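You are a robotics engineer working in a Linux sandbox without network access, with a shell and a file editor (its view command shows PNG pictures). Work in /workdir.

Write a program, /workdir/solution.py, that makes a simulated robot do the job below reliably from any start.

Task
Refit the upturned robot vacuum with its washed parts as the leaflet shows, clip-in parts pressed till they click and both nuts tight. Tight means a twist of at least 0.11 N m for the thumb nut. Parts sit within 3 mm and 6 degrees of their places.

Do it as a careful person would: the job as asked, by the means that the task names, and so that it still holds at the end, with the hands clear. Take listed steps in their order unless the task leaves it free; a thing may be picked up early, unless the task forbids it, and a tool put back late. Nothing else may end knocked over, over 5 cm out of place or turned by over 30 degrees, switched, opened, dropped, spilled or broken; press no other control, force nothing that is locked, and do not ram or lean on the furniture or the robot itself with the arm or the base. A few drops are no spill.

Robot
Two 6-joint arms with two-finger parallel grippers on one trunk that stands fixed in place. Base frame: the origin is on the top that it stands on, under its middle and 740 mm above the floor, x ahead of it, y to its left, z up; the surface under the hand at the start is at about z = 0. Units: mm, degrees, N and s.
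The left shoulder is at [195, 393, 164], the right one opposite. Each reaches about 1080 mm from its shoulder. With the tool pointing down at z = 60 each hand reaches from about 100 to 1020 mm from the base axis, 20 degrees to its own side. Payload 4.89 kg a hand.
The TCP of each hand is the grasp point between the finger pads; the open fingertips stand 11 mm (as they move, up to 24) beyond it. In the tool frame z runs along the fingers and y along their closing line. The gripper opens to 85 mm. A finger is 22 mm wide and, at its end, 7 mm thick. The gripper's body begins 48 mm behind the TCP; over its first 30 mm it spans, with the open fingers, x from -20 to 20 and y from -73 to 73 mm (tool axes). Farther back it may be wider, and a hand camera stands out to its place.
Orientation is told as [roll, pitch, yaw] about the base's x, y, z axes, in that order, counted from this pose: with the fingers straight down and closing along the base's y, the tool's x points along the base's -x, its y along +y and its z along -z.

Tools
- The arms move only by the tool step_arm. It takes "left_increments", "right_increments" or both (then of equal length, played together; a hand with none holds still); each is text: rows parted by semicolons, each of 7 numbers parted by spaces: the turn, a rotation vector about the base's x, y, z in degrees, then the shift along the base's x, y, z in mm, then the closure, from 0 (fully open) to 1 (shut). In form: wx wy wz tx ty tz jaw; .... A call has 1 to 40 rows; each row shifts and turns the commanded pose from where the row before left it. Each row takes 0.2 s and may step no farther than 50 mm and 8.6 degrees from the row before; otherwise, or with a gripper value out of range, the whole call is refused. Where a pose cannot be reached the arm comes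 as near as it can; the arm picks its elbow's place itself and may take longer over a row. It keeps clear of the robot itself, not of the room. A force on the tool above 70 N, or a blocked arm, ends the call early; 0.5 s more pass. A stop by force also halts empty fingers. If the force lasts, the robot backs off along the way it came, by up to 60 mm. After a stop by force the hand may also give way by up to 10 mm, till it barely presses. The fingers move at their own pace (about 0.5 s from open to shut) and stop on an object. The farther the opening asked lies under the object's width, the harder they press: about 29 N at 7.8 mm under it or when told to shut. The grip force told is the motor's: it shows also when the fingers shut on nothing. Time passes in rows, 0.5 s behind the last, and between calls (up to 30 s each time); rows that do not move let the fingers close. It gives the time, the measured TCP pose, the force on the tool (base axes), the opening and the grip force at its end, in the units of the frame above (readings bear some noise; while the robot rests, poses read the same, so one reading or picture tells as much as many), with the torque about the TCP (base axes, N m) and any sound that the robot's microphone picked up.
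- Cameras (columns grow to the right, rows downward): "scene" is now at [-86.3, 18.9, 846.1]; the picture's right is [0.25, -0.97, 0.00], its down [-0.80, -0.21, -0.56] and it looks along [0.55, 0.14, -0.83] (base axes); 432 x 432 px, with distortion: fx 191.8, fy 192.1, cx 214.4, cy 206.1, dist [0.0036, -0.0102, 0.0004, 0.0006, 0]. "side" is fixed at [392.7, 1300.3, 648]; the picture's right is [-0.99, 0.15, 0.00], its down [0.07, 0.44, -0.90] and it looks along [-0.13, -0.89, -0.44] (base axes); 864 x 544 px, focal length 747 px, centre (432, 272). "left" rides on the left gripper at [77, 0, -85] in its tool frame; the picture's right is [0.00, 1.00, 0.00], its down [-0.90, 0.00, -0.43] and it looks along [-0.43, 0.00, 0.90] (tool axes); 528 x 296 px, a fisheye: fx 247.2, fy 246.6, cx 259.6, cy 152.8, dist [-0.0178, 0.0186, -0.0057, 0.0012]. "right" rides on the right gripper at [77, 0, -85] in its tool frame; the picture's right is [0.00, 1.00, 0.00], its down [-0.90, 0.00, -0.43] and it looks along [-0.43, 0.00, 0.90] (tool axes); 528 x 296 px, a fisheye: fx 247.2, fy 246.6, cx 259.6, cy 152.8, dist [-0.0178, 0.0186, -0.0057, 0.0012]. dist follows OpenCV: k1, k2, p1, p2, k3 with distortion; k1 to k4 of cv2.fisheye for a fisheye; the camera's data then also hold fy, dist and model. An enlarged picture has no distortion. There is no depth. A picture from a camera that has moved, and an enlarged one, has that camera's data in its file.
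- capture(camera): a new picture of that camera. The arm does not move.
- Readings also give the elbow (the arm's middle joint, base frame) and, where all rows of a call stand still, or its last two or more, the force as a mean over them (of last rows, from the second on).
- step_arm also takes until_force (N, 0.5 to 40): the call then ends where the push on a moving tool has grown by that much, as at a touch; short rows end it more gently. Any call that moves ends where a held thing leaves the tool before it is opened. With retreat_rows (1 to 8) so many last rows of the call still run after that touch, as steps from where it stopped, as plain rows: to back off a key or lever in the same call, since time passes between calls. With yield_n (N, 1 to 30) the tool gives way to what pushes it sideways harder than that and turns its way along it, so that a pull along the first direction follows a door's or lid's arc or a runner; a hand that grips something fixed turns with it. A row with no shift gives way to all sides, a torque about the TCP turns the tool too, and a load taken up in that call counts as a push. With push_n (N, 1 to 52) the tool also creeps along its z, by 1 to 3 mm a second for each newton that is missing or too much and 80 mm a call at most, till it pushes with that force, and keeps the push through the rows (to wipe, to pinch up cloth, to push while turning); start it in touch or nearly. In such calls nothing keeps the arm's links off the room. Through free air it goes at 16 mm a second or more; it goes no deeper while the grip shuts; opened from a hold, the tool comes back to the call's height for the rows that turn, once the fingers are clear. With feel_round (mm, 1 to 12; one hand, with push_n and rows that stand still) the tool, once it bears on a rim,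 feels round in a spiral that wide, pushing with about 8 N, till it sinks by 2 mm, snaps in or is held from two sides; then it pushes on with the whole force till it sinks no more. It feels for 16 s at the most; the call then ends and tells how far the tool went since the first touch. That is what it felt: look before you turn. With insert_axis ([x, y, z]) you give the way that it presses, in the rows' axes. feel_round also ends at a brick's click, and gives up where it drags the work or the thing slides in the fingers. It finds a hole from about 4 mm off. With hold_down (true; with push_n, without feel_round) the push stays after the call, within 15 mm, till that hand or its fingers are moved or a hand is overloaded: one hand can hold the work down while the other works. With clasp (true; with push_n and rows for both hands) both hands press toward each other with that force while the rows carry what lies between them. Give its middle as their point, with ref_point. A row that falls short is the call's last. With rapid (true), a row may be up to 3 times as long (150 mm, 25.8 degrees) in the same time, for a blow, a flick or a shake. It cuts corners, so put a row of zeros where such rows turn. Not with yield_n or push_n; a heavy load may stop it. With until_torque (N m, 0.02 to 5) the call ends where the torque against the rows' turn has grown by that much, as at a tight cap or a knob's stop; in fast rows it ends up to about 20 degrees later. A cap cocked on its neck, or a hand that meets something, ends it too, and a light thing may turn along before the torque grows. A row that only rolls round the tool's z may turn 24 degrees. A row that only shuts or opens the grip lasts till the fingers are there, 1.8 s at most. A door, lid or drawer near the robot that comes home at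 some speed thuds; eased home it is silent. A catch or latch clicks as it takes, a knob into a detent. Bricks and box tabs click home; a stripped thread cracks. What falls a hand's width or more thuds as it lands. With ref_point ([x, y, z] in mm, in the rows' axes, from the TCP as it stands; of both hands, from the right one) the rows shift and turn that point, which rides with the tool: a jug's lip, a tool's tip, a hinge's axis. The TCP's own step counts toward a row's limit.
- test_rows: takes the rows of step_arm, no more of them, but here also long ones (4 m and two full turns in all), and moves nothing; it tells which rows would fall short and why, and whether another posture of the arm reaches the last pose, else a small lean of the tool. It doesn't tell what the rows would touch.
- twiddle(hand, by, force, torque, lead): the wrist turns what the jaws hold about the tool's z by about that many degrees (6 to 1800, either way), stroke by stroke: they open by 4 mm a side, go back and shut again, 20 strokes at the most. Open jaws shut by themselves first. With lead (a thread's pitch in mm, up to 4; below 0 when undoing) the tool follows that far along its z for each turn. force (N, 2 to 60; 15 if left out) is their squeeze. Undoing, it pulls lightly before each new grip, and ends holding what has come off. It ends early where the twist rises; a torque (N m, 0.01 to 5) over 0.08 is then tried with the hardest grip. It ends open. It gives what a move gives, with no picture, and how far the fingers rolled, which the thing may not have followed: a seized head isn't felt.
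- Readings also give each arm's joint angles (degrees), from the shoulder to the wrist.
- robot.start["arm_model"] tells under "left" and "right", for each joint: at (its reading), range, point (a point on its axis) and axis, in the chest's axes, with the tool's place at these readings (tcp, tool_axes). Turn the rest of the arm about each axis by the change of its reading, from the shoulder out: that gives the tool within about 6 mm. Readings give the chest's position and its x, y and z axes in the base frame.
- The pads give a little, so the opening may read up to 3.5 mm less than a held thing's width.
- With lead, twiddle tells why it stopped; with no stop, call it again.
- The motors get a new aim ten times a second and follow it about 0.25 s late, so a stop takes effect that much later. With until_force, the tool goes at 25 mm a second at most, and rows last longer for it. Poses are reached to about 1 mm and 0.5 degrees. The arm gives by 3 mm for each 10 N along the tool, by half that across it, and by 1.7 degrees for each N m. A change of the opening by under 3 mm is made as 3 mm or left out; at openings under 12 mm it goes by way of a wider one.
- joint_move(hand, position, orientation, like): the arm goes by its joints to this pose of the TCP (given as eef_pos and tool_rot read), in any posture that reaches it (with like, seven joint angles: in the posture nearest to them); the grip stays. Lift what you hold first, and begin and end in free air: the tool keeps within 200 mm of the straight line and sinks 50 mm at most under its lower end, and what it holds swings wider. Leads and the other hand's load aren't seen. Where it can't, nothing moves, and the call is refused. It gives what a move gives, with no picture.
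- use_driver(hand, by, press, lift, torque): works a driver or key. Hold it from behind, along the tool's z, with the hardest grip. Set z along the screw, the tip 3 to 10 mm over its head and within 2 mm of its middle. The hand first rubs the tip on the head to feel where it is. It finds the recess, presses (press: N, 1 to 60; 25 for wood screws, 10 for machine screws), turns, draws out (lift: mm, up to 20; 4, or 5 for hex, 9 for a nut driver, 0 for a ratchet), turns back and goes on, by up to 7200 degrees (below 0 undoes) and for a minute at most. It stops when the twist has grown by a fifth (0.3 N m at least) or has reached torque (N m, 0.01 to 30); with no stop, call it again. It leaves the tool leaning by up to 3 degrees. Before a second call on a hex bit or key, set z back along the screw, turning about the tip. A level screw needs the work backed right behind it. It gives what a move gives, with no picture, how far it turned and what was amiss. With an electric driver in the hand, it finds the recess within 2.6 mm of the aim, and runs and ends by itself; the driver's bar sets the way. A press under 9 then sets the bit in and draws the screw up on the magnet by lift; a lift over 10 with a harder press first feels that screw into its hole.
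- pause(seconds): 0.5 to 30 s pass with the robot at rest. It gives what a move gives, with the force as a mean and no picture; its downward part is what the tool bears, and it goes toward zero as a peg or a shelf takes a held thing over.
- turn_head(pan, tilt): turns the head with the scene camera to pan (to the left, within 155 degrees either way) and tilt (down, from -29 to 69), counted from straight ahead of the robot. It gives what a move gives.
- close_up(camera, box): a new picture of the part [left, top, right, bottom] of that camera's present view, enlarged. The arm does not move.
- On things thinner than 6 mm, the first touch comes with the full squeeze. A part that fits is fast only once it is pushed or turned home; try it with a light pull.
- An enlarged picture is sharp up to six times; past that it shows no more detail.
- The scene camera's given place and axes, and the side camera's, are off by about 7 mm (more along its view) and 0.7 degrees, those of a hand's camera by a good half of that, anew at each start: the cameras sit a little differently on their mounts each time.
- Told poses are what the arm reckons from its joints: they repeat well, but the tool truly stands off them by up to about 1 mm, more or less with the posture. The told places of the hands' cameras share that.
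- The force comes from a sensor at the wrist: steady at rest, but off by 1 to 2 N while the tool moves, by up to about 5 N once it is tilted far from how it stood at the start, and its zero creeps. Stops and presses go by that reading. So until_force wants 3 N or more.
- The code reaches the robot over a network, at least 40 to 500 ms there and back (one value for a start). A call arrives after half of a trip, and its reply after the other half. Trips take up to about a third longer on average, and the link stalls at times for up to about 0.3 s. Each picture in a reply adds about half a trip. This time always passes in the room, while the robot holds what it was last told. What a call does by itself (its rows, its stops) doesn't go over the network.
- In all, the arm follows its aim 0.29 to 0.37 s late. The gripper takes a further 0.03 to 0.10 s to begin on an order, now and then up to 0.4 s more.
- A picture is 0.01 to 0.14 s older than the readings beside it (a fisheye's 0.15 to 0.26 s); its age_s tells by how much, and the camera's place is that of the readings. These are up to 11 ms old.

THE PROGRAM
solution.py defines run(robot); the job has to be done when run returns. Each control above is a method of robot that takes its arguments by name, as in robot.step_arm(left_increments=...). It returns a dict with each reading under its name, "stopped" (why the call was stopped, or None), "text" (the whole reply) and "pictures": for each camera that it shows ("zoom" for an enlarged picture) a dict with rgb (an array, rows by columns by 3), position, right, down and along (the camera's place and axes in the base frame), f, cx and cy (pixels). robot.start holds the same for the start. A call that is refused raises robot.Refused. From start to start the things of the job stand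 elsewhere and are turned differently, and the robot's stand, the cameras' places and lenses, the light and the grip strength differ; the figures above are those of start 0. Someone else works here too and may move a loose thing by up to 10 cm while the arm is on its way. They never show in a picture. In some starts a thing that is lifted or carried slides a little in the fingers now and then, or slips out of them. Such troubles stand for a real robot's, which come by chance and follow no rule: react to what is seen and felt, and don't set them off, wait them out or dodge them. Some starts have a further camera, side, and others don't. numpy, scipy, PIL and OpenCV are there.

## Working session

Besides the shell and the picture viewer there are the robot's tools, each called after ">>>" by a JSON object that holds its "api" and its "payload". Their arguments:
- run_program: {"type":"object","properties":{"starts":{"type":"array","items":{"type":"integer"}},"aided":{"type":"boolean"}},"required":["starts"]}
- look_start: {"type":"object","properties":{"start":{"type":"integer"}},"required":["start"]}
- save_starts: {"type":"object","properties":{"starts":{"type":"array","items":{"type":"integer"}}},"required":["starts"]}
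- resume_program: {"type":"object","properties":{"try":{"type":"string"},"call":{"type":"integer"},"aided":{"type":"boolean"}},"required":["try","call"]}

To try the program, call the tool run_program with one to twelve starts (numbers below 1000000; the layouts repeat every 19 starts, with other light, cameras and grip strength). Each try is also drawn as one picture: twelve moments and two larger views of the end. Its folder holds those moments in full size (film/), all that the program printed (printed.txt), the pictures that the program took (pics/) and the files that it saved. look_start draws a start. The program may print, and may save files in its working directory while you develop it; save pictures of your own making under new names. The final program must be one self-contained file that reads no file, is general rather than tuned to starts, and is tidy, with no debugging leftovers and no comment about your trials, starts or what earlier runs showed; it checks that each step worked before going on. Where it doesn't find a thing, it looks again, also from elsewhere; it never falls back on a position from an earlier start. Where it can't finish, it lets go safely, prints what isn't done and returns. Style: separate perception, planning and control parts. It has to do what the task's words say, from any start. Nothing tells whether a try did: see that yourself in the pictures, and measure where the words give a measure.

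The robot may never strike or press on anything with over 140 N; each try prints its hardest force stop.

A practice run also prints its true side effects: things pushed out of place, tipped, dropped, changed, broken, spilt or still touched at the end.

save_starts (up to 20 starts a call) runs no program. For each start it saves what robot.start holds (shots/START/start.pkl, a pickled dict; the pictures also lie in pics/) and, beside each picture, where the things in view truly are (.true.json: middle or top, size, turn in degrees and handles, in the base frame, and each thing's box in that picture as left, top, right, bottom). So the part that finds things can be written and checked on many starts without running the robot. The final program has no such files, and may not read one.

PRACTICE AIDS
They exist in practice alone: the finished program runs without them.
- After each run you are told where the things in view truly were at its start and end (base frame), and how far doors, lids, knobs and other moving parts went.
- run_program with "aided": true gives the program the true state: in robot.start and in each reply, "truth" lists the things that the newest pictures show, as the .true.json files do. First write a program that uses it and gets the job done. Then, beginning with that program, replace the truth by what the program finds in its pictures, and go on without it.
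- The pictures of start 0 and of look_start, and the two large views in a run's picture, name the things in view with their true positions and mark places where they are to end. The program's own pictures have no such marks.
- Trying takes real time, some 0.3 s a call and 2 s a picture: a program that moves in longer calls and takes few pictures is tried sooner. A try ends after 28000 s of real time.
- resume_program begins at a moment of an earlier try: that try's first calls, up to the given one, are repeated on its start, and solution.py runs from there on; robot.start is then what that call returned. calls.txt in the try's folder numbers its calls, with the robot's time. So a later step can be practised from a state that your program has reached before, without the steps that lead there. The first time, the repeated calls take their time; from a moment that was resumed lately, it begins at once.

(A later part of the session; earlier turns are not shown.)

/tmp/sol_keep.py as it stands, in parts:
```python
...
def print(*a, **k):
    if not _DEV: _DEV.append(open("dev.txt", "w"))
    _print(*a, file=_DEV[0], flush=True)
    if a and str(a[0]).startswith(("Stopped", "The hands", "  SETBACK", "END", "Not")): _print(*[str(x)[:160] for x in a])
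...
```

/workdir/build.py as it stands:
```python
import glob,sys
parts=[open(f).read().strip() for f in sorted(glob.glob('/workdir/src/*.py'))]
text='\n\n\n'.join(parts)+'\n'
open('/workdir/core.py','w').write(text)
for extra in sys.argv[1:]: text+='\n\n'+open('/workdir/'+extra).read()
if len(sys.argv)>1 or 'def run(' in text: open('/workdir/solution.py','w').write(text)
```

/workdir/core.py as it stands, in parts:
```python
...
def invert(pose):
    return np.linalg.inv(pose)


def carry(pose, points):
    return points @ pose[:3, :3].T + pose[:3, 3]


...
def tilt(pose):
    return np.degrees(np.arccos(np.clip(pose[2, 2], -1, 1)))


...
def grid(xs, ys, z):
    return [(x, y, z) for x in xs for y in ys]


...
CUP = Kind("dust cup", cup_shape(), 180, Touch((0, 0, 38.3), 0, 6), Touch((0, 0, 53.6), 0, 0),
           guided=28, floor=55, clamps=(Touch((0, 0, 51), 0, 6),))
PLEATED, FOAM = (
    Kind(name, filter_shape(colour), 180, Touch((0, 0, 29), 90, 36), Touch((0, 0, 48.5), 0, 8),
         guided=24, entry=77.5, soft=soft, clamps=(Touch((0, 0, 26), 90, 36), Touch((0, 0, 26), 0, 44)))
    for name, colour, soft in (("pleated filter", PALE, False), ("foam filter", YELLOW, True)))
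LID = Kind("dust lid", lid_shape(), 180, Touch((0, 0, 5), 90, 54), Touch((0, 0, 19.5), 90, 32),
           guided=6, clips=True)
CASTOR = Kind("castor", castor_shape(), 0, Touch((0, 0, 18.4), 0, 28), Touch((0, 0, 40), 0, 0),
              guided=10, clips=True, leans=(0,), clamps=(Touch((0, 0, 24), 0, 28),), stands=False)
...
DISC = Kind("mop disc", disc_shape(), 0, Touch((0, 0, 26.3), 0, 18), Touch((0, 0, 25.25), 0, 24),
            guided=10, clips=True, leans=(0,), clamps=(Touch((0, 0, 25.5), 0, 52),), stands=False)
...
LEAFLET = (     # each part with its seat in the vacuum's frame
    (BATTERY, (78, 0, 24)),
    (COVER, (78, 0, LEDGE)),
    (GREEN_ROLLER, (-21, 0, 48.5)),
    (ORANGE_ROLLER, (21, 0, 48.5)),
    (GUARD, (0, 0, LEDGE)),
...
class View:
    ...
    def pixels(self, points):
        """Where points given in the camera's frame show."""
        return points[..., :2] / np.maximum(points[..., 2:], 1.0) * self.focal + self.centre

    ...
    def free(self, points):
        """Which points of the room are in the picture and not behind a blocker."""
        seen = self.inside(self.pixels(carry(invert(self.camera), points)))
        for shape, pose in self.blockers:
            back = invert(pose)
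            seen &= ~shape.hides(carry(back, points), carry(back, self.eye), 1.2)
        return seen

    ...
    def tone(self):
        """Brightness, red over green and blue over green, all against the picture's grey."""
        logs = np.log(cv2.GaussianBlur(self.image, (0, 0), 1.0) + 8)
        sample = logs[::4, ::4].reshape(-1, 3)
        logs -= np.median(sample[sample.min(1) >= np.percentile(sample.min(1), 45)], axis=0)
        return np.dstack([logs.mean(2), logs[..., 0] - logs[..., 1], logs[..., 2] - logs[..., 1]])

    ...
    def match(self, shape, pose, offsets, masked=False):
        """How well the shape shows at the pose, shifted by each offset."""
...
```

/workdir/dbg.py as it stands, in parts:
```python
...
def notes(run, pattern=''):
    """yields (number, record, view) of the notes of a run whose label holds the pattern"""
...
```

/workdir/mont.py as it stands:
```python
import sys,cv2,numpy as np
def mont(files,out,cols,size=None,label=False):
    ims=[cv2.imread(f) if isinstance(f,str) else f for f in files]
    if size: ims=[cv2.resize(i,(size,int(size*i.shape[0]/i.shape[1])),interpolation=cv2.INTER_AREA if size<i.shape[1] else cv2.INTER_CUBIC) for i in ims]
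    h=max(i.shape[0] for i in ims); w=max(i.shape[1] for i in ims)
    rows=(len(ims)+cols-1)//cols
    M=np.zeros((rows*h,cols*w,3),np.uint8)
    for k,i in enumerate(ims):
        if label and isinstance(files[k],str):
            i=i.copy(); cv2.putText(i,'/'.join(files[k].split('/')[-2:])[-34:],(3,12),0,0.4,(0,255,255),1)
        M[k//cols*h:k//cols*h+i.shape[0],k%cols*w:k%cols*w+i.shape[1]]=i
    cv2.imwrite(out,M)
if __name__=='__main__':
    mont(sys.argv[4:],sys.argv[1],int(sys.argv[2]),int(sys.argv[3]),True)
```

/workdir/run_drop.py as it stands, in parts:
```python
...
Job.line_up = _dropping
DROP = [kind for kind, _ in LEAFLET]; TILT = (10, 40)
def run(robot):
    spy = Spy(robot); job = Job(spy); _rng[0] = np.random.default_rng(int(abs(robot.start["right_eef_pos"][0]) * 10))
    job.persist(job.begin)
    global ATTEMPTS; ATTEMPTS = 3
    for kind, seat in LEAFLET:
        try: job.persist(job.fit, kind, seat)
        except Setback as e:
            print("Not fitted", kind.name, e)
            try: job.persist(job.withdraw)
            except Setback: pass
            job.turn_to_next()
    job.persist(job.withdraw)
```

```bash
cd /workdir; python3 - <<'E'
s=open('run_drop.py').read()
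s=s.replace("DROP = [kind for kind, _ in LEAFLET]; TILT = (10, 40)","DROP = [PLEATED, FOAM, CASTOR, DISC]; TILT = (15, 40)\nLEAFLET = [(k, s) for k, s in LEAFLET if k in (CUP, PLEATED, FOAM, LID, CASTOR, DISC)]").replace("ATTEMPTS = 3","ATTEMPTS = 4")
open('run_drop2.py','w').write(s)
E
python3 build.py dev.py hooks.py run_drop2.py; python3 -c "import solution"
```

```text
(no output)
```

>>> {"api": "run_program", "payload": {"starts": [3,7,1,12]}}

```text
start 3: the program ran to its end; ended at 1043 s after 528 calls; force stops 0; side effects: none; picture: runs/028_start3/film.png
truly, at the start (base frame, mm): robot vacuum middle [360.0, 0.0, 46.0], turned -90.0 degrees; battery pack middle [269.0, 398.0, 28.0], turned -89.0 degrees; orange roller middle [387.0, 365.0, 18.0], turned -89.0 degrees; green roller middle [332.0, 364.0, 18.0], turned -89.0 degrees; side brush middle [487.0, 243.0, 11.0], turned -89.0 degrees; side brush middle [402.0, 241.0, 11.0], turned -89.0 degrees; dust cup middle [487.0, -263.0, 31.0], turned -87.0 degrees; foam filter middle [406.0, -243.0, 29.0], turned -87.0 degrees; pleated filter middle [410.0, -328.0, 29.0], turned -87.0 degrees; mop pad middle [231.0, -292.0, 10.0], turned -87.0 degrees; mop pad middle [236.0, -382.0, 10.0], turned -87.0 degrees; battery cover middle [211.0, 391.0, 12.0], turned -89.0 degrees; drive module middle [238.0, 302.0, 30.0], turned -89.0 degrees; drive module middle [240.0, 236.0, 30.0], turned -89.0 degrees; castor middle [321.0, -333.0, 24.0], turned -87.0 degrees; roller guard middle [470.0, 367.0, 11.0], turned -89.0 degrees
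truly, at the end (base frame, mm): robot vacuum middle [360.0, 0.0, 46.0], turned -90.0 degrees; battery pack middle [269.0, 398.0, 28.0], turned -89.0 degrees; orange roller middle [387.0, 365.0, 18.0], turned -89.0 degrees; green roller middle [332.0, 364.0, 18.0], turned -89.0 degrees; side brush middle [487.0, 243.0, 11.0], turned -89.0 degrees; side brush middle [402.0, 241.0, 11.0], turned -89.0 degrees; dust cup middle [266.0, 1.0, 51.0], turned -90.0 degrees; foam filter middle [266.0, 27.0, 53.0], turned -90.0 degrees; pleated filter middle [267.0, -25.0, 53.0], turned 90.0 degrees; mop pad middle [227.0, -304.0, 10.0], turned -84.0 degrees; mop pad middle [236.0, -393.0, 10.0], turned -84.0 degrees; battery cover middle [211.0, 391.0, 12.0], turned -89.0 degrees; drive module middle [238.0, 302.0, 30.0], turned -89.0 degrees; drive module middle [240.0, 236.0, 30.0], turned -89.0 degrees; castor middle [487.0, 0.0, 70.0], turned -168.0 degrees; roller guard middle [470.0, 367.0, 11.0], turned -89.0 degrees
  SETBACK in put_in #59: the pleated filter slipped out of the fingers
  SETBACK in put_in #104: the foam filter slipped out of the fingers
  SETBACK in feel #148: the dust lid slipped out of the fingers
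  SETBACK in put_in #188: the castor slipped out of the fingers
  SETBACK in put_in #250: the mop disc slipped out of the fingers
  SETBACK in take #318: the mop disc could not be gripped
  SETBACK in take #403: the mop disc could not be gripped
  SETBACK in take #452: the mop disc could not be gripped
  SETBACK in take #519: the mop disc could not be gripped
Not fitted mop disc the mop disc could not be gripped
END fitted 6 t=1029
END fitted 6 t=1038

start 7: the program ran to its end; ended at 1102 s after 626 calls; force stops 0; side effects: none; picture: runs/028_start7/film.png
truly, at the start (base frame, mm): robot vacuum middle [360.0, 100.0, 46.0], turned -90.0 degrees; battery pack middle [288.0, 485.0, 28.0], turned -90.0 degrees; orange roller middle [405.0, 450.0, 18.0], turned -90.0 degrees; green roller middle [350.0, 450.0, 18.0], turned -90.0 degrees; side brush middle [503.0, 325.0, 11.0], turned -90.0 degrees; side brush middle [418.0, 325.0, 11.0], turned -90.0 degrees; dust cup middle [498.0, -168.0, 31.0], turned -90.0 degrees; foam filter middle [418.0, -144.0, 29.0], turned -90.0 degrees; pleated filter middle [418.0, -229.0, 29.0], turned -90.0 degrees; mop pad middle [241.0, -185.0, 10.0], turned -90.0 degrees; mop pad middle [242.0, -275.0, 10.0], turned -90.0 degrees; battery cover middle [230.0, 480.0, 12.0], turned -90.0 degrees; drive module middle [255.0, 390.0, 30.0], turned -90.0 degrees; drive module middle [255.0, 324.0, 30.0], turned -90.0 degrees; castor middle [328.0, -229.0, 24.0], turned -90.0 degrees; roller guard middle [488.0, 450.0, 11.0], turned -90.0 degrees
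truly, at the end (base frame, mm): robot vacuum middle [361.0, 102.0, 46.0], turned -90.0 degrees; battery pack middle [288.0, 485.0, 28.0], turned -90.0 degrees; orange roller middle [405.0, 450.0, 18.0], turned -90.0 degrees; green roller middle [350.0, 450.0, 18.0], turned -90.0 degrees; side brush middle [503.0, 325.0, 11.0], turned -90.0 degrees; side brush middle [418.0, 325.0, 11.0], turned -90.0 degrees; dust cup middle [267.0, 101.0, 51.0], turned -90.0 degrees; foam filter middle [267.0, 128.0, 53.0], turned -90.0 degrees; pleated filter middle [267.0, 75.0, 53.0], turned 90.0 degrees; mop pad middle [237.0, -168.0, 10.0], turned -92.0 degrees; mop pad middle [232.0, -262.0, 10.0], turned -96.0 degrees; battery cover middle [230.0, 480.0, 12.0], turned -90.0 degrees; drive module middle [255.0, 390.0, 30.0], turned -90.0 degrees; drive module middle [255.0, 324.0, 30.0], turned -90.0 degrees; castor middle [277.0, -233.0, 20.0], turned -84.0 degrees; roller guard middle [488.0, 450.0, 11.0], turned -90.0 degrees
  SETBACK in put_in #70: the pleated filter slipped out of the fingers
  SETBACK in put_in #117: the foam filter slipped out of the fingers
  SETBACK in put_in #181: the castor slipped out of the fingers
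  SETBACK in line_up #211: the right hand was stopped on its way
  SETBACK in line_up #229: the right hand was stopped on its way
  SETBACK in take #263: the castor could not be gripped
Not fitted castor the castor could not be gripped
END fitted 4 t=494
  SETBACK in put_in #286: the mop disc slipped out of the fingers
  SETBACK in take #360: the mop disc could not be gripped
  SETBACK in take #443: the mop disc could not be gripped
  SETBACK in take #574: the mop disc could not be gripped
  SETBACK in put_in #590: the mop disc slipped out of the fingers
END fitted 6 t=1097

start 1: the program ran to its end; ended at 1278 s after 652 calls; force stops 0; side effects: none; picture: runs/028_start1/film.png
truly, at the start (base frame, mm): robot vacuum middle [360.0, 100.0, 46.0], turned -90.0 degrees; battery pack middle [262.0, 489.0, 28.0], turned -87.0 degrees; orange roller middle [381.0, 460.0, 18.0], turned -87.0 degrees; green roller middle [326.0, 457.0, 18.0], turned -87.0 degrees; side brush middle [484.0, 339.0, 11.0], turned -87.0 degrees; side brush middle [399.0, 335.0, 11.0], turned -87.0 degrees; dust cup middle [503.0, -156.0, 31.0], turned -90.0 degrees; foam filter middle [423.0, -132.0, 29.0], turned -90.0 degrees; pleated filter middle [424.0, -217.0, 29.0], turned -90.0 degrees; mop pad middle [246.0, -173.0, 10.0], turned -90.0 degrees; mop pad middle [247.0, -263.0, 10.0], turned -90.0 degrees; battery cover middle [205.0, 482.0, 12.0], turned -87.0 degrees; drive module middle [234.0, 393.0, 30.0], turned -87.0 degrees; drive module middle [237.0, 327.0, 30.0], turned -87.0 degrees; castor middle [334.0, -217.0, 24.0], turned -90.0 degrees; roller guard middle [464.0, 463.0, 11.0], turned -87.0 degrees
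truly, at the end (base frame, mm): robot vacuum middle [360.0, 99.0, 46.0], turned -90.0 degrees; battery pack middle [262.0, 489.0, 28.0], turned -87.0 degrees; orange roller middle [381.0, 460.0, 18.0], turned -87.0 degrees; green roller middle [326.0, 457.0, 18.0], turned -87.0 degrees; side brush middle [484.0, 339.0, 11.0], turned -87.0 degrees; side brush middle [399.0, 335.0, 11.0], turned -87.0 degrees; dust cup middle [266.0, 99.0, 51.0], turned -90.0 degrees; foam filter middle [266.0, 125.0, 53.0], turned -89.0 degrees; pleated filter middle [266.0, 74.0, 53.0], turned 90.0 degrees; mop pad middle [261.0, -193.0, 10.0], turned -84.0 degrees; mop pad middle [269.0, -272.0, 10.0], turned -84.0 degrees; battery cover middle [205.0, 482.0, 12.0], turned -87.0 degrees; drive module middle [234.0, 393.0, 30.0], turned -87.0 degrees; drive module middle [237.0, 327.0, 30.0], turned -87.0 degrees; castor middle [370.0, -130.0, 18.0], turned 142.0 degrees; roller guard middle [464.0, 463.0, 11.0], turned -87.0 degrees
  SETBACK in put_in #61: the pleated filter slipped out of the fingers
  SETBACK in put_in #108: the foam filter slipped out of the fingers
  SETBACK in put_in #188: the castor slipped out of the fingers
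  SETBACK in take #267: the castor could not be gripped
  SETBACK in take #386: no hand reaches the castor
  SETBACK in take #498: the castor could not be gripped
Not fitted castor the castor could not be gripped
END fitted 4 t=931
  SETBACK in put_in #514: the mop disc slipped out of the fingers
  SETBACK in put_back #563: the mop disc slipped out of the fingers
  SETBACK in put_in #622: the mop disc slipped out of the fingers
END fitted 6 t=1272

start 12: the program ran to its end; ended at 1439 s after 678 calls; force stops 0; side effects: none; picture: runs/028_start12/film.png
truly, at the start (base frame, mm): robot vacuum middle [360.0, 100.0, 46.0], turned -90.0 degrees; battery pack middle [253.0, 495.0, 28.0], turned -85.0 degrees; orange roller middle [373.0, 470.0, 18.0], turned -85.0 degrees; green roller middle [318.0, 465.0, 18.0], turned -85.0 degrees; side brush middle [480.0, 353.0, 11.0], turned -85.0 degrees; side brush middle [395.0, 346.0, 11.0], turned -85.0 degrees; dust cup middle [505.0, -150.0, 31.0], turned -90.0 degrees; foam filter middle [425.0, -125.0, 29.0], turned -90.0 degrees; pleated filter middle [425.0, -210.0, 29.0], turned -90.0 degrees; mop pad middle [248.0, -165.0, 10.0], turned -90.0 degrees; mop pad middle [248.0, -255.0, 10.0], turned -90.0 degrees; battery cover middle [196.0, 486.0, 12.0], turned -85.0 degrees; drive module middle [228.0, 398.0, 30.0], turned -85.0 degrees; drive module middle [233.0, 332.0, 30.0], turned -85.0 degrees; castor middle [335.0, -210.0, 24.0], turned -90.0 degrees; roller guard middle [455.0, 476.0, 11.0], turned -85.0 degrees
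truly, at the end (base frame, mm): robot vacuum middle [361.0, 103.0, 46.0], turned -90.0 degrees; battery pack middle [253.0, 495.0, 28.0], turned -85.0 degrees; orange roller middle [373.0, 470.0, 18.0], turned -85.0 degrees; green roller middle [318.0, 465.0, 18.0], turned -85.0 degrees; side brush middle [480.0, 353.0, 11.0], turned -85.0 degrees; side brush middle [395.0, 346.0, 11.0], turned -85.0 degrees; dust cup middle [267.0, 102.0, 51.0], turned -90.0 degrees; foam filter middle [267.0, 128.0, 53.0], turned -90.0 degrees; pleated filter middle [268.0, 77.0, 53.0], turned 89.0 degrees; mop pad middle [249.0, -160.0, 10.0], turned -90.0 degrees; mop pad middle [250.0, -250.0, 10.0], turned -89.0 degrees; battery cover middle [196.0, 486.0, 12.0], turned -85.0 degrees; drive module middle [228.0, 398.0, 30.0], turned -85.0 degrees; drive module middle [233.0, 332.0, 30.0], turned -85.0 degrees; castor middle [357.0, -240.0, 20.0], turned -137.0 degrees; roller guard middle [455.0, 476.0, 11.0], turned -85.0 degrees
  SETBACK in take #104: no hand reaches the dust cup
  SETBACK in take #129: the right hand was stopped on its way
  SETBACK in put_in #196: the pleated filter slipped out of the fingers
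  SETBACK in put_in #245: the foam filter slipped out of the fingers
  SETBACK in put_in #309: the castor slipped out of the fingers
  SETBACK in line_up #347: the right hand was stopped on its way
  SETBACK in line_up #364: the right hand was stopped on its way
  SETBACK in take #408: the castor could not be gripped
Not fitted castor the castor could not be gripped
END fitted 4 t=975
  SETBACK in put_in #431: the mop disc slipped out of the fingers
  SETBACK in take #461: the mop disc could not be gripped
  SETBACK in take #489: the mop disc could not be gripped
  SETBACK in take #576: the mop disc could not be gripped
  SETBACK in put_in #644: the mop disc slipped out of the fingers
END fitted 6 t=1433
```

```bash
cd /workdir; sed -n 1,45p runs/028_start12/dev.txt | cut -c1-200; echo; awk '/^== castor/{f=1} /^== mop/{f=0} f' runs/028_start12/dev.txt | cut -c1-220
```

```text
  survey left () #0
  survey right () #5
  [1] vacuum [357.3 100.9   0.8   0.4] tilt 0.0 s0.77 n443 c0.80
  mount [-2.36  0.29  0.85 -0.4   0.08  0.45] vacuum [359.9  99.4   0.3  -0. ] strays 0.24 views 5
== dust cup (-94, 0, 24) #26 t=57
  [2] rough dust cup [ 460.9 -140.7    4.2    0.2] tilt 0.1 s0.40 n64 c0.76
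  survey left ((array([55.,  0.,  0.]), 370),) #26
  [3] rough dust cup [250.6 303.    4.3  94.7] tilt 0.1 s0.46 n75 c0.61
  survey right ((array([55.,  0.,  0.]), 370),) #31
  [4] rough dust cup [ 505.1 -150.5    4.3    0. ] tilt 0.1 s0.70 n111 c0.31
  survey left ((array([-60.,  -0.,  -0.]), 270),) #34
  [5] rough dust cup [ 505.1 -150.5    4.3    0. ] tilt 0.1 s0.70 n111 c0.31
  survey right ((array([-60.,  -0.,  -0.]), 270),) #38
  [6] rough dust cup [222.5 356.8   4.1  94.1] tilt 0.0 s0.45 n58 c0.50
  survey left ((array([130.,   0.,   0.]), 270),) #41
  [7] rough dust cup [263.  305.5   4.3   4.6] tilt 0.0 s0.50 n24 c0.82
  survey right ((array([130.,   0.,   0.]), 270),) #48
  [8] rough dust cup [263.  305.5   4.3   4.6] tilt 0.0 s0.50 n24 c0.82
  [9] spot dust cup [227.  323.4  63.   95.3] tilt 151.9 s0.76 n57 c0.49
  [10] spot dust cup [227.  323.4  63.   95.3] tilt 151.9 s0.76 n57 c0.49
  [11] spot dust cup [224.3 295.4  19.  -85.2] tilt 43.5 s0.84 n31 c0.58
  [12] spot dust cup [231.7 249.3  22.5  81. ] tilt 75.7 s0.69 n69 c0.65
  [13] spot dust cup [ 137.6  400.8   35.1 -174.4] tilt 104.8 s0.71 n40 c0.79
  [14] spot dust cup [218.3 432.9   4.3  94.3] tilt 0.0 s0.75 n27 c0.59
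  [15] spot dust cup [205.  473.3  26.9 172.9] tilt 76.9 s0.71 n76 c0.63
  mount [-3.13  2.91 -2.48  0.28  0.13 -0.03] vacuum [360.   99.9  -0.1  -0. ] strays 0.22 views 5
  SETBACK in take #104: no hand reaches the dust cup
  RECOVER [ 361.8  115.3  161.4 -100.1] t=329.8
  [16] trouble [0. 0. 0. 0.] tilt 0.0 s0.00 n0 c1.00
== dust cup (-94, 0, 24) #107 t=335
  [17] rough dust cup [ 514.3 -150.3    3.8   -0.4] tilt 0.1 s0.59 n94 c0.55
  survey left ((array([55.,  0.,  0.]), 370),) #107
  [18] rough dust cup [ 514.3 -150.3    3.8   -0.4] tilt 0.1 s0.59 n94 c0.55
  survey right ((array([55.,  0.,  0.]), 370),) #110
  [19] rough dust cup [ 505.9 -149.4    3.9    0.4] tilt 0.2 s0.61 n95 c0.86
  [20] spot dust cup [ 505.  -150.9    4.3   -0.1] tilt 0.1 s0.92 n160 c0.52
  grip by right yaw -0 lean 0 #120
  GRIP FAILED #124 [-0.3  0.4 71.8 -0.  -0.1  0. ] [0.0, 0.2, -0.1] 16.0
  [21] spot dust cup [ 500.8 -147.3   27.5    7.7] tilt 79.0 s0.69 n34 c0.52
  STOPPED #129 stopped in row 7 (right hand): the arm was blocked (hand on something outside); the commanded pose is now the measured one
  SETBACK in take #129: the right hand was stopped on its way
  RECOVER [ 539.  -148.4  170.5 -178.3] t=398.1
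  [22] trouble [0. 0. 0. 0.] tilt 0.0 s0.00 n0 c1.00
== dust cup (-94, 0, 24) #131 t=400
  [23] rough dust cup [210.1 338.2   3.9   4.2] tilt 0.0 s0.46 n76 c0.59

== castor (127, 0, 49.6) #298 t=745
  [64] rough castor [ 334.6 -210.4    4.1    0. ] tilt 0.0 s0.82 n52 c0.59
  [65] spot castor [ 335.  -210.9    4.3    0. ] tilt 0.0 s0.96 n56 c0.62
  grip by right yaw 0 lean 0 #302
  [66] gripped castor [ 334.9 -211.2    4.2  179.9] tilt 0.3 s0.95 n34 c0.27
   width 28.0 grip 33.3 vs expected [ 0.12 -0.75  0.05  0.    0.   -0.  ]
  INJECT castor tilt 34 #308
  SETBACK in put_in #309: the castor slipped out of the fingers
  RECOVER [ 357.4 -215.5  141.2 -177.6] t=763.1
  [67] trouble [0. 0. 0. 0.] tilt 0.0 s0.00 n0 c1.00
== castor (127, 0, 49.6) #312 t=766
  [68] spot castor [ 328.4 -204.3   28.9  137. ] tilt 149.4 s0.73 n28 c0.40
  [69] spot castor [ 383.4 -224.     3.3  138.5] tilt 32.6 s0.85 n28 c0.30
  [70] spot castor [ 360.8 -222.    23.9 -170.2] tilt 120.4 s0.93 n43 c0.38
  [71] spot castor [ 356.7 -218.6   30.  -174.6] tilt 121.1 s0.86 n45 c0.32
  grip by right yaw 9 lean 41 #327
  [72] gripped castor [ 356.8 -219.6   31.2 -172. ] tilt 120.6 s0.90 n32 c0.13
   width 28.0 grip 33.2 vs expected [ 0.9  -0.57 -0.99  0.05 -0.39 -0.28]
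  PUT BACK
  [73] held castor [ 356.6 -219.5   51.3 -171.9] tilt 120.6 s0.89 n32 c0.14
   slide [0.09 0.11 0.04 0.   0.01 0.  ] width 28.0 
    feel 3.5 True #335 [-52.1   3.9  21.7 -48.1 -55.9 -87.3] [0.4, -1.9, 1.3] 28.0
    feel 3.5 True #339 [-52.5   1.5  21.6  53.9 -46.5  70.6] [0.4, 0.4, -0.1] 28.0
    feel 3.5 True #343 [-51.4   2.5  21.2  93.4   6.7 144.2] [1.6, -1.4, 0.3] 28.0
  [74] put back [0. 0. 0. 0.] tilt 0.0 s0.00 n0 c1.00
  STOPPED #347 stopped in row 24 (right hand): the arm was blocked; the commanded pose is now the measured one
  SETBACK in line_up #347: the right hand was stopped on its way
  RECOVER [ 478.6   69.2  139.8 -165.5] t=857.9
  [75] trouble [0. 0. 0. 0.] tilt 0.0 s0.00 n0 c1.00
  PUT BACK
  [76] held castor [491.4  73.1 110.8  17.4] tilt 8.3 s0.92 n31 c0.48
   slide [-0.32  0.14 -0.32  0.03  2.72 -0.12] width 28.0 SLID
    feel 3.5 True #352 [-52.8   5.3  21.3 -47.8 -56.  -87.1] [-0.7, -0.7, 1.1] 28.0
    feel 3.5 True #356 [-52.7   0.4  21.4  53.7 -46.   70.4] [-0.1, 1.0, 0.2] 28.0
    feel 3.5 True #360 [-50.6   2.9  21.3  93.1   7.3 144.5] [-0.1, -1.1, 1.0] 28.0
  [77] put back [0. 0. 0. 0.] tilt 0.0 s0.00 n0 c1.00
== castor (127, 0, 49.6) #362 t=897
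  STOPPED #364 stopped in row 23 (right hand): the arm was blocked (forearm on something outside); the commanded pose is now the measured one
  SETBACK in line_up #364: the right hand was stopped on its way
  RECOVER [ 474.    60.   142.2 -160.3] t=902.3
  [78] trouble [0. 0. 0. 0.] tilt 0.0 s0.00 n0 c1.00
  PUT BACK
  [79] held castor [487.4  65.1 113.3  22.5] tilt 7.4 s0.88 n30 c0.48
   slide [-0.13 -0.12 -0.07  0.    3.31 -0.06] width 28.0 SLID
    feel 3.5 True #369 [-52.3   4.1  19.1 -48.3 -56.  -87. ] [0.2, -1.5, 0.4] 28.0
  [80] put back [0. 0. 0. 0.] tilt 0.0 s0.00 n0 c1.00
== castor (127, 0, 49.6) #373 t=919
  [81] spot castor [ 372.4 -236.2   29.2    7. ] tilt 126.3 s0.84 n45 c0.44
  [82] spot castor [ 372.4 -236.4   28.5    5.7] tilt 125.7 s0.83 n45 c0.38
  grip by right yaw 10 lean 1 #383
    feel 5 True #384 [ 1.5  0.5 18.9  0.1 -0.1  0.1] [0.3, 0.6, 0.6] 38.4
  GRIP FAILED #387 [ 0.2 -1.6 72.1  0.2 -0.1 -0. ] [0.5, 0.1, -1.2] 38.4
  [83] spot castor [ 373.4 -236.1   31.9   11.7] tilt 120.1 s0.90 n45 c0.32
  grip by right yaw 174 lean 42 #395
    feel 5 True #396 [ 0.9  4.9 10.9  0.1 -0.2 -0.4] [0.3, -0.9, -1.3] 38.4
  GRIP FAILED #398 [ 3.4 31.7 66.   0.1 -0.2 -0.3] [-0.3, -1.3, -0.9] 38.4
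  [84] spot castor [ 371.2 -236.5   29.    11.9] tilt 125.7 s0.85 n45 c0.40
  grip by right yaw 10 lean 6 #406
    feel 5 True #407 [ 0.3  0.4 19.6  0.4  0.  -0.3] [-0.1, -0.3, 0.1] 38.4
  GRIP FAILED #408 [-0.2  0.3 72.2  0.4 -0.1 -0.3] [-0.4, -0.2, -2.0] 38.4
  SETBACK in take #408: the castor could not be gripped
Not fitted castor the castor could not be gripped
END fitted 4 t=975
```

```bash
cd /workdir; grep -A1 -E "^#(12[0-4]) step" runs/028_start12/log.txt | cut -c1-330;  python3 mont.py /tmp/m.png 3 500 runs/028_start12/n002.jpg runs/028_start12/n004.jpg runs/028_start12/n020.jpg runs/028_start12/n021.jpg runs/028_start12/n022.jpg runs/028_start12/n019.jpg; sed -n 45,62p runs/028_start12/dev.txt | cut -c1-160
```

```text
#121 step_arm {'right_increments': '17 rows .. 0 -0.0 -3.0 0.812; 0.0 0.0 -0.0 0.0 -0.0 0.0 0.812', 'until_force': 5}
   -> time: 384.6 | right_eef_pos: [505.2, -150.3, 66.8] | right_tool_rot: [0.0, -0.1, -0.1] | right_wrist_force: [0.2, 0.0, 0.9] | right_wrist_torque: [0.0, 0.04, -0.01] | right_grip_width: 16.4 | right_grip_force: 0.0 | right_joint angles: [16.3, 15.5, 0.0, 117.0, 132.6, 90.0, 16.4] | right_elbow: [166.9, -381.2, 573.9] | righ
#122 step_arm {'right_increments': '0.0 0.0 0.0 0.0 0.0 0.0 1.000; 0.0 0.0 0.0 0.0 0.0 0.0 1.000'}
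   -> time: 386.0 | right_eef_pos: [505.2, -150.2, 66.8] | right_tool_rot: [0.0, -0.1, -0.1] | right_wrist_force: [-0.1, 0.6, 1.0] | right_mean force: [-0.14, 0.06, 0.78] | right_wrist_torque: [-0.1, 0.0, -0.01] | right_grip_width: 0.0 | right_grip_force: 23.9 | right_joint angles: [16.3, 15.5, 0.0, 117.0, 132.6, 90.0, 16.4] | r
#123 step_arm {'right_increments': '0.0 0.0 0.0 0.0 0.0 0.0 0.812; 0.0 0.0 0.0 0.0 0.0 0.0 0.812'}
   -> time: 387.4 | right_eef_pos: [505.2, -150.2, 66.8] | right_tool_rot: [0.0, -0.1, -0.1] | right_wrist_force: [-0.4, -0.1, 0.9] | right_mean force: [-0.08, 0.07, 0.82] | right_wrist_torque: [0.0, -0.05, -0.01] | right_grip_width: 16.0 | right_grip_force: 0.1 | right_joint angles: [16.3, 15.5, 0.0, 117.0, 132.6, 90.0, 16.4] |
#124 step_arm {'right_increments': '7 rows .. 0 0.0 0.0 0.0 0.812; 0.0 0.0 0.0 0.0 0.0 0.0 0.812'}
   -> time: 389.6 | right_eef_pos: [504.7, -150.5, 138.6] | right_tool_rot: [0.0, -0.1, -0.1] | right_wrist_force: [0.0, 0.2, -0.1] | right_mean force: [-0.33, 0.09, 0.0] | right_wrist_torque: [-0.02, 0.0, -0.02] | right_grip_width: 16.0 | right_grip_force: 0.1 | right_joint angles: [16.3, 9.1, 0.0, 112.1, 121.3, 90.0, 16.4] | r
  [23] rough dust cup [210.1 338.2   3.9   4.2] tilt 0.0 s0.46 n76 c0.59
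  survey left ((array([55.,  0.,  0.]), 370),) #131
  [24] rough dust cup [366.6 274.    4.4  94.6] tilt 0.0 s0.40 n57 c0.78
  survey right ((array([55.,  0.,  0.]), 370),) #136
  [25] rough dust cup [ 464.7 -145.4    4.     2.4] tilt 0.0 s0.51 n84 c0.50
  survey left ((array([-60.,  -0.,  -0.]), 270),) #139
  [26] rough dust cup [ 464.7 -145.4    4.     2.4] tilt 0.0 s0.51 n84 c0.50
  survey right ((array([-60.,  -0.,  -0.]), 270),) #144
  [27] rough dust cup [ 462.1 -217.     4.4   83.8] tilt 0.0 s0.53 n32 c0.48
  survey left ((array([130.,   0.,   0.]), 270),) #147
  [28] rough dust cup [ 462.1 -217.     4.4   83.8] tilt 0.0 s0.53 n32 c0.48
  survey right ((array([130.,   0.,   0.]), 270),) #154
  [29] rough dust cup [ 494.2 -181.7    4.    91.8] tilt 0.1 s0.49 n82 c0.66
  [30] spot dust cup [ 474.2 -131.7    4.4    1.7] tilt 0.1 s0.80 n113 c0.61
  [31] spot dust cup [ 475.2 -145.5    4.2    2. ] tilt 0.1 s0.84 n140 c0.56
  grip by right yaw 2 lean 0 #165
  [32] gripped dust cup [ 474.9 -145.9    4.2 -177.8] tilt 0.3 s0.86 n105 c0.46
   width 6.0 grip 32.4 vs expected [ 0.13 -0.64 -0.02  0.04 -0.02 -0.09]
```

View /tmp/m.png

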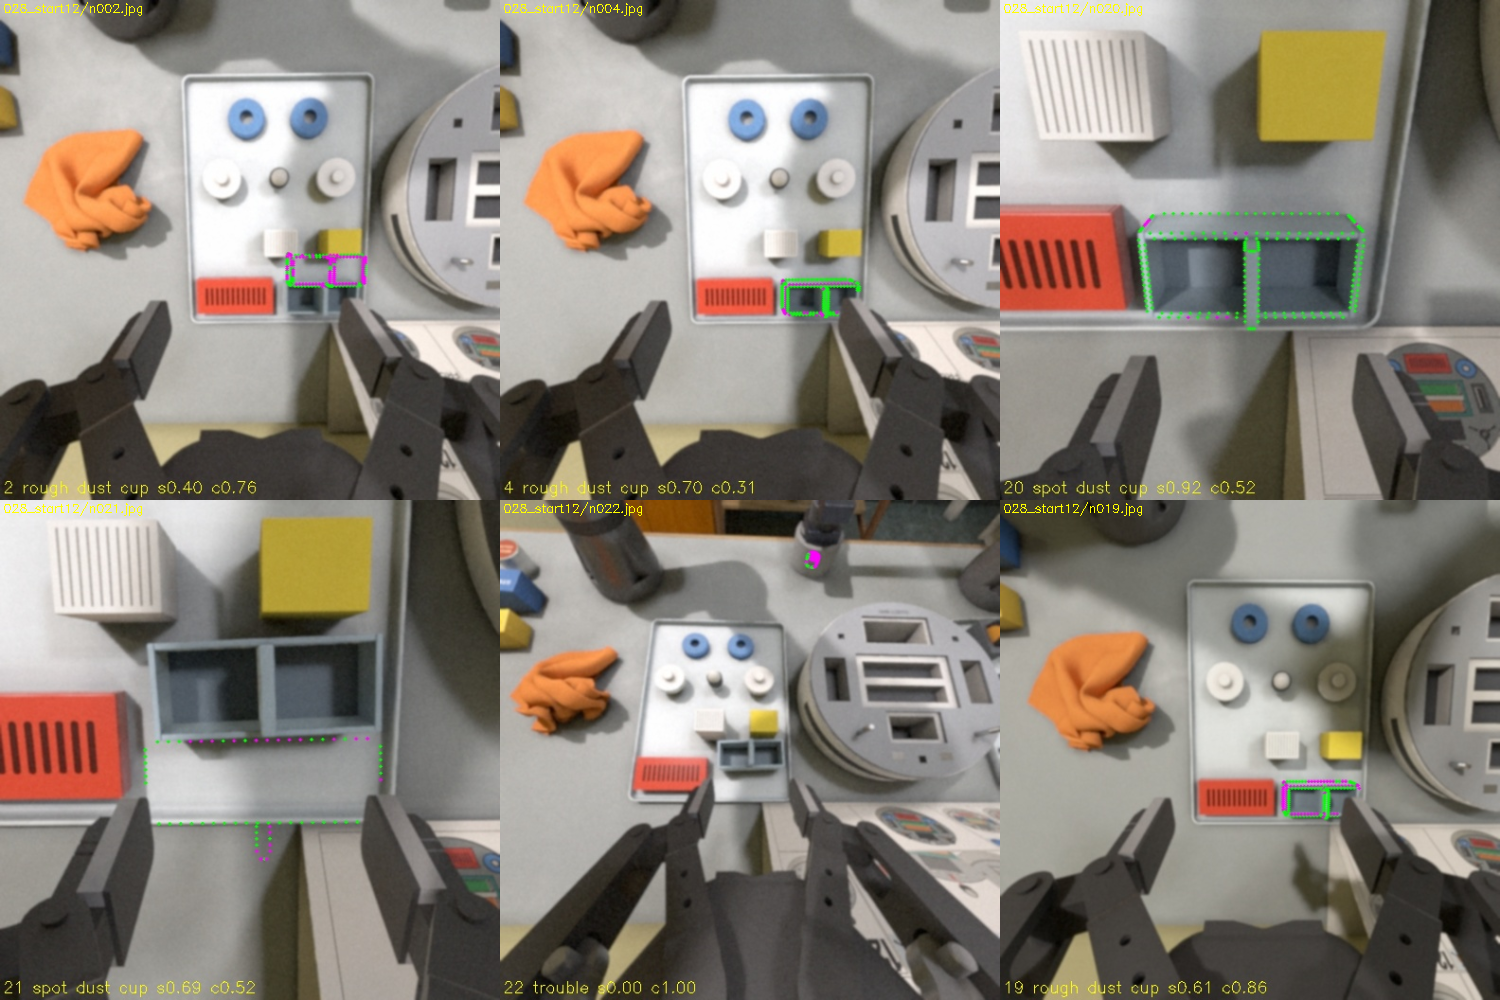

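```bash
cd /workdir; cat dbg.py; python3 - <<'E'
import glob,re,collections,numpy as np
R=collections.defaultdict(list); Sp=collections.defaultdict(list)
for f in sorted(glob.glob('runs/01[6-9]_start*/dev.txt')+glob.glob('runs/02[0-8]_start*/dev.txt')):
    last=None
    for l in open(f):
        m=re.match(r'\s+\[\d+\] (rough|spot) (.*?) \[(.*?)\] tilt (\S+) s(\S+) n(\S+) c(\S+)',l)
        if not m: continue
        w,k,p,t,s,n,c=m.groups(); p=np.array(p.split(),float); s,n,c,t=map(float,(s,n,c,t))
        if w=='rough': last=(k,p,s,c)
        else:
            if t<2: Sp[k].append((s,c,n))
            if last and last[0]==k and np.linalg.norm(last[1][:2]-p[:2])<12: R[k].append((last[2]*last[3]**.5,last[2],last[3]))
            last=None
for k in R:
    a=np.array(R[k]); b=np.array(Sp[k])
    print("%-15s rough q"%k,np.percentile(a[:,0],[0,10,50]).round(2),'c',np.percentile(a[:,2],[0,10,50]).round(2),'| spot s',np.percentile(b[:,0],[0,10,50]).round(2),'c',np.percentile(b[:,1],[0,10,50]).round(2),'n',np.percentile(b[:,2],[0,50]))
E
```

```text
import cv2,numpy as np,pickle,json
from core import *
from mont import mont
np.set_printoptions(precision=2,suppress=True,linewidth=170)
def overlay(view,items,label=''):
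    im=np.ascontiguousarray((255*(view.image[...,::-1]/255.)**.75).astype(np.uint8))
    for shape,pose in items:
        t=Trace(view,shape,pose,.8); seen=invert(view.camera)@pose
        if not len(t.points): continue
        ok=(np.abs(t.misfit(seen))<.35+.6/t.scale)&(t.weights>.05)
        for u,o in zip(view.pixels(carry(seen,t.points)),ok): cv2.circle(im,tuple(int(a*16) for a in u),18,(0,255,0) if o else (255,0,255),-1,cv2.LINE_AA,4)
    cv2.putText(im,label,(3,14),0,.5,(0,255,255),1)
    return im
def xyz(p): return np.r_[p[:3,3],heading(p),tilt(p)].round(2)
def picfile(f):
    j=json.load(open(f+'.json')); j['rgb']=cv2.imread(f+'.png')[...,::-1]; return j

import glob,re,os
def notes(run, pattern=''):
    """yields (number, record, view) of the notes of a run whose label holds the pattern"""
    calls=[l.split() for l in open(run+'/calls.txt')]
    zooms=[int(c[0]) for c in calls if c[-1]=='close_up']
    files=sorted(glob.glob(run+'/pics/*_zoom.png'),key=lambda f:int(os.path.basename(f).split('_')[0]))
    for f in sorted(glob.glob(run+'/n???.pkl')):
        r=pickle.load(open(f,'rb'))
        if not re.search(pattern,r['label']): continue
        k=zooms.index(r['pic'])
        if k>=len(files): continue
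        p=picfile(files[k][:-4])
        side,width,tool=r['hand']
        v=View(p,np.zeros(6),p['f']/r['scale'],[(hand_shape(width),tool)]); v.camera=r['camera']
        r['file']=files[k]
        yield int(f[-7:-4]),r,v
battery pack    rough q [0.73 0.75 0.81] c [0.58 0.64 0.73] | spot s [0.94 0.95 0.99] c [0.33 0.37 0.48] n [ 78. 108.]
battery cover   rough q [0.66 0.67 0.69] c [0.56 0.59 0.8 ] | spot s [0.8  0.87 1.  ] c [0.71 0.73 0.81] n [51. 64.]
green roller    rough q [0.58 0.62 0.86] c [0.84 0.84 0.89] | spot s [0.91 0.92 0.95] c [0.63 0.78 0.81] n [68. 75.]
orange roller   rough q [0.55 0.63 0.74] c [0.8  0.83 0.89] | spot s [0.9  0.94 0.95] c [0.65 0.68 0.72] n [70. 77.]
roller guard    rough q [0.53 0.57 0.71] c [0.51 0.56 0.66] | spot s [0.72 0.9  0.94] c [0.71 0.77 0.83] n [134. 185.]
drive module    rough q [0.52 0.58 0.66] c [0.49 0.54 0.72] | spot s [0.68 0.82 0.85] c [0.48 0.63 0.76] n [ 63. 105.]
dust cup        rough q [0.5  0.51 0.57] c [0.38 0.43 0.67] | spot s [0.75 0.86 0.97] c [0.34 0.5  0.59] n [ 27. 166.]
pleated filter  rough q [0.76 0.78 0.83] c [0.78 0.8  0.84] | spot s [0.75 0.88 0.95] c [0.48 0.66 0.72] n [60. 76.]
foam filter     rough q [0.71 0.72 0.84] c [0.5  0.52 0.76] | spot s [0.71 0.75 0.99] c [0.42 0.72 0.82] n [20. 79.]
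dust lid        rough q [0.52 0.65 0.76] c [0.9  0.91 0.94] | spot s [0.7  0.88 0.99] c [0.52 0.62 0.7 ] n [59. 82.]
castor          rough q [0.52 0.57 0.63] c [0.43 0.5  0.54] | spot s [0.94 0.96 0.97] c [0.4  0.5  0.61] n [55. 57.]
side brush      rough q [0.56 0.62 0.82] c [0.4  0.62 0.76] | spot s [0.91 0.94 0.99] c [0.3  0.42 0.48] n [58. 64.]
thumb nut       rough q [0.49 0.58 0.7 ] c [0.49 0.51 0.66] | spot s [0.78 0.89 0.94] c [0.22 0.34 0.47] n [21. 51.]
mop disc        rough q [0.48 0.51 0.66] c [0.56 0.63 0.73] | spot s [0.77 0.85 0.91] c [0.63 0.76 0.82] n [65. 77.]
mop pad         rough q [0.49 0.52 0.57] c [0.56 0.57 0.62] | spot s [0.78 0.82 0.86] c [0.64 0.69 0.78] n [90. 99.]
```

```bash
cd /workdir; cat > t_cup.py <<'E'
from dbg import *
import sys
sets={'inner':grid((-10,10),(-40,-20,20,40),36.8),'fin':grid((-12,0,12),(0,),53.6),'rim':grid((-20.6,20.6),(-30,30),36.8)+grid((-8,8),(-50.6,50.6),36.8)}
for run in sorted(glob.glob('runs/020_start*')+glob.glob('runs/028_start*')):
    for n,r,v in notes(run,'(rough|spot) dust cup'):
        if r['support']<.58 or tilt(r['pose'])>2 or r['pose'][1,3]>0: continue
        out=[]
        for k,p in sets.items():
            p=carry(r['pose'],np.array(p,float)); p=p[v.free(p)]
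            u=v.pixels(carry(invert(v.camera),p)).round().astype(int)
            t=v.tone[u[:,1],u[:,0]]
            out.append('%s %s sd%.2f'%(k,t.mean(0).round(2),t[:,0].std()))
        print(run[5:],r['label'][:5],'%.2f'%r['support'],*out)
E
python3 t_cup.py 2>&1 | head -40
```

```text
/workdir/t_cup.py:12: RuntimeWarning: Mean of empty slice.
  out.append('%s %s sd%.2f'%(k,t.mean(0).round(2),t[:,0].std()))
numpy/_core/_methods.py:136: RuntimeWarning: invalid value encountered in divide
  ret = um.true_divide(
numpy/_core/_methods.py:222: RuntimeWarning: Degrees of freedom <= 0 for slice
  ret = _var(a, axis=axis, dtype=dtype, out=out, ddof=ddof,
numpy/_core/_methods.py:180: RuntimeWarning: invalid value encountered in divide
  arrmean = um.true_divide(arrmean, div, out=arrmean,
numpy/_core/_methods.py:214: RuntimeWarning: invalid value encountered in divide
  ret = ret.dtype.type(ret / rcount)
020_start19 rough 0.63 inner [-0.92 -0.13  0.11] sd0.30 fin [-0.15 -0.13  0.1 ] sd0.01 rim [-0.17 -0.09  0.09] sd0.17
020_start19 rough 0.63 inner [-0.92 -0.13  0.11] sd0.30 fin [-0.15 -0.13  0.1 ] sd0.01 rim [-0.17 -0.09  0.09] sd0.17
020_start19 rough 0.78 inner [-0.91 -0.14  0.11] sd0.31 fin [-0.14 -0.13  0.1 ] sd0.01 rim [-0.13 -0.09  0.09] sd0.15
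020_start19 spot  0.95 inner [-0.75 -0.14  0.11] sd0.41 fin [ 0.02 -0.11  0.08] sd0.00 rim [ 0.12 -0.09  0.07] sd0.13
020_start20 rough 0.76 inner [-0.88 -0.13  0.11] sd0.42 fin [-0.06 -0.11  0.08] sd0.01 rim [-0.22 -0.09  0.09] sd0.03
020_start20 spot  0.95 inner [-0.79 -0.13  0.07] sd0.39 fin [-0.   -0.09  0.05] sd0.01 rim [ 0.07 -0.08  0.06] sd0.09
020_start21 rough 0.77 inner [-1.05 -0.13  0.08] sd0.43 fin [nan nan nan] sdnan rim [-0.24 -0.08  0.06] sd0.14
020_start21 spot  0.99 inner [-0.92 -0.13  0.09] sd0.37 fin [-0.04 -0.1   0.06] sd0.00 rim [ 0.01 -0.1   0.05] sd0.10
020_start23 rough 0.69 inner [-0.87 -0.15  0.14] sd0.32 fin [ 0.2  -0.11  0.1 ] sd0.01 rim [-0.18 -0.11  0.1 ] sd0.21
020_start23 rough 0.69 inner [-0.87 -0.15  0.14] sd0.32 fin [ 0.2  -0.11  0.1 ] sd0.01 rim [-0.18 -0.11  0.1 ] sd0.21
020_start23 rough 0.64 inner [-0.59 -0.13  0.13] sd0.24 fin [ 0.19 -0.1   0.11] sd0.05 rim [-0.58 -0.11  0.07] sd0.56
020_start23 spot  0.96 inner [-0.71 -0.13  0.12] sd0.32 fin [ 0.01 -0.1   0.09] sd0.01 rim [ 0.17 -0.09  0.08] sd0.13
020_start24 rough 0.77 inner [-1.09 -0.16  0.13] sd0.30 fin [-0.17 -0.13  0.11] sd0.01 rim [-0.23 -0.1   0.09] sd0.10
020_start24 rough 0.77 inner [-1.09 -0.16  0.13] sd0.30 fin [-0.17 -0.13  0.11] sd0.01 rim [-0.23 -0.1   0.09] sd0.10
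020_start24 spot  0.97 inner [-0.77 -0.14  0.14] sd0.29 fin [ 0.03 -0.12  0.1 ] sd0.02 rim [ 0.13 -0.1   0.09] sd0.14
020_start27 rough 0.67 inner [-0.7  -0.11  0.09] sd0.14 fin [ 0.19 -0.1   0.07] sd0.01 rim [-0.04 -0.09  0.06] sd0.04
020_start27 spot  0.97 inner [-0.82 -0.13  0.11] sd0.38 fin [ 0.14 -0.11  0.1 ] sd0.06 rim [ 0.15 -0.1   0.09] sd0.09
020_start29 rough 0.89 inner [-0.57 -0.13  0.12] sd0.09 fin [ 0.15 -0.1   0.1 ] sd0.01 rim [-0.03 -0.09  0.08] sd0.05
020_start29 spot  0.98 inner [-0.82 -0.14  0.11] sd0.43 fin [ 0.07 -0.09  0.07] sd0.07 rim [ 0.06 -0.09  0.07] sd0.13
020_start34 rough 0.73 inner [-0.66 -0.11  0.12] sd0.18 fin [ 0.2  -0.1   0.11] sd0.01 rim [-0.05 -0.07  0.08] sd0.04
020_start34 spot  0.97 inner [-0.75 -0.14  0.11] sd0.31 fin [ 0.06 -0.11  0.08] sd0.00 rim [ 0.14 -0.09  0.08] sd0.06
020_start35 rough 0.81 inner [-0.6  -0.13  0.12] sd0.15 fin [ 0.18 -0.1   0.09] sd0.00 rim [-0.02 -0.1   0.08] sd0.06
020_start35 spot  0.97 inner [-0.75 -0.15  0.13] sd0.40 fin [ 0.11 -0.11  0.09] sd0.10 rim [ 0.1  -0.11  0.09] sd0.19
020_start36 rough 0.73 inner [-0.58 -0.12  0.11] sd0.11 fin [ 0.15 -0.1   0.08] sd0.00 rim [-0.15 -0.08  0.06] sd0.27
020_start36 spot  0.98 inner [-0.78 -0.14  0.12] sd0.41 fin [ 0.12 -0.09  0.07] sd0.05 rim [ 0.07 -0.09  0.07] sd0.13
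020_start37 rough 0.94 inner [-1.1  -0.13  0.09] sd0.49 fin [-0.09 -0.1   0.07] sd0.01 rim [-0.15 -0.08  0.07] sd0.17
020_start37 spot  0.99 inner [-0.76 -0.13  0.09] sd0.22 fin [ 0.   -0.1   0.06] sd0.00 rim [ 0.08 -0.09  0.06] sd0.15
028_start1 rough 0.80 inner [-1.03 -0.14  0.07] sd0.45 fin [-0.09 -0.11  0.07] sd0.01 rim [-0.21 -0.08  0.07] sd0.10
028_start1 spot  0.97 inner [-0.83 -0.1   0.07] sd0.42 fin [-0.04 -0.09  0.06] sd0.06 rim [ 0.09 -0.08  0.07] sd0.10
028_start12 rough 0.70 inner [-1.14 -0.15  0.09] sd0.38 fin [-0.31 -0.12  0.07] sd0.02 rim [-0.41 -0.09  0.05] sd0.15
```

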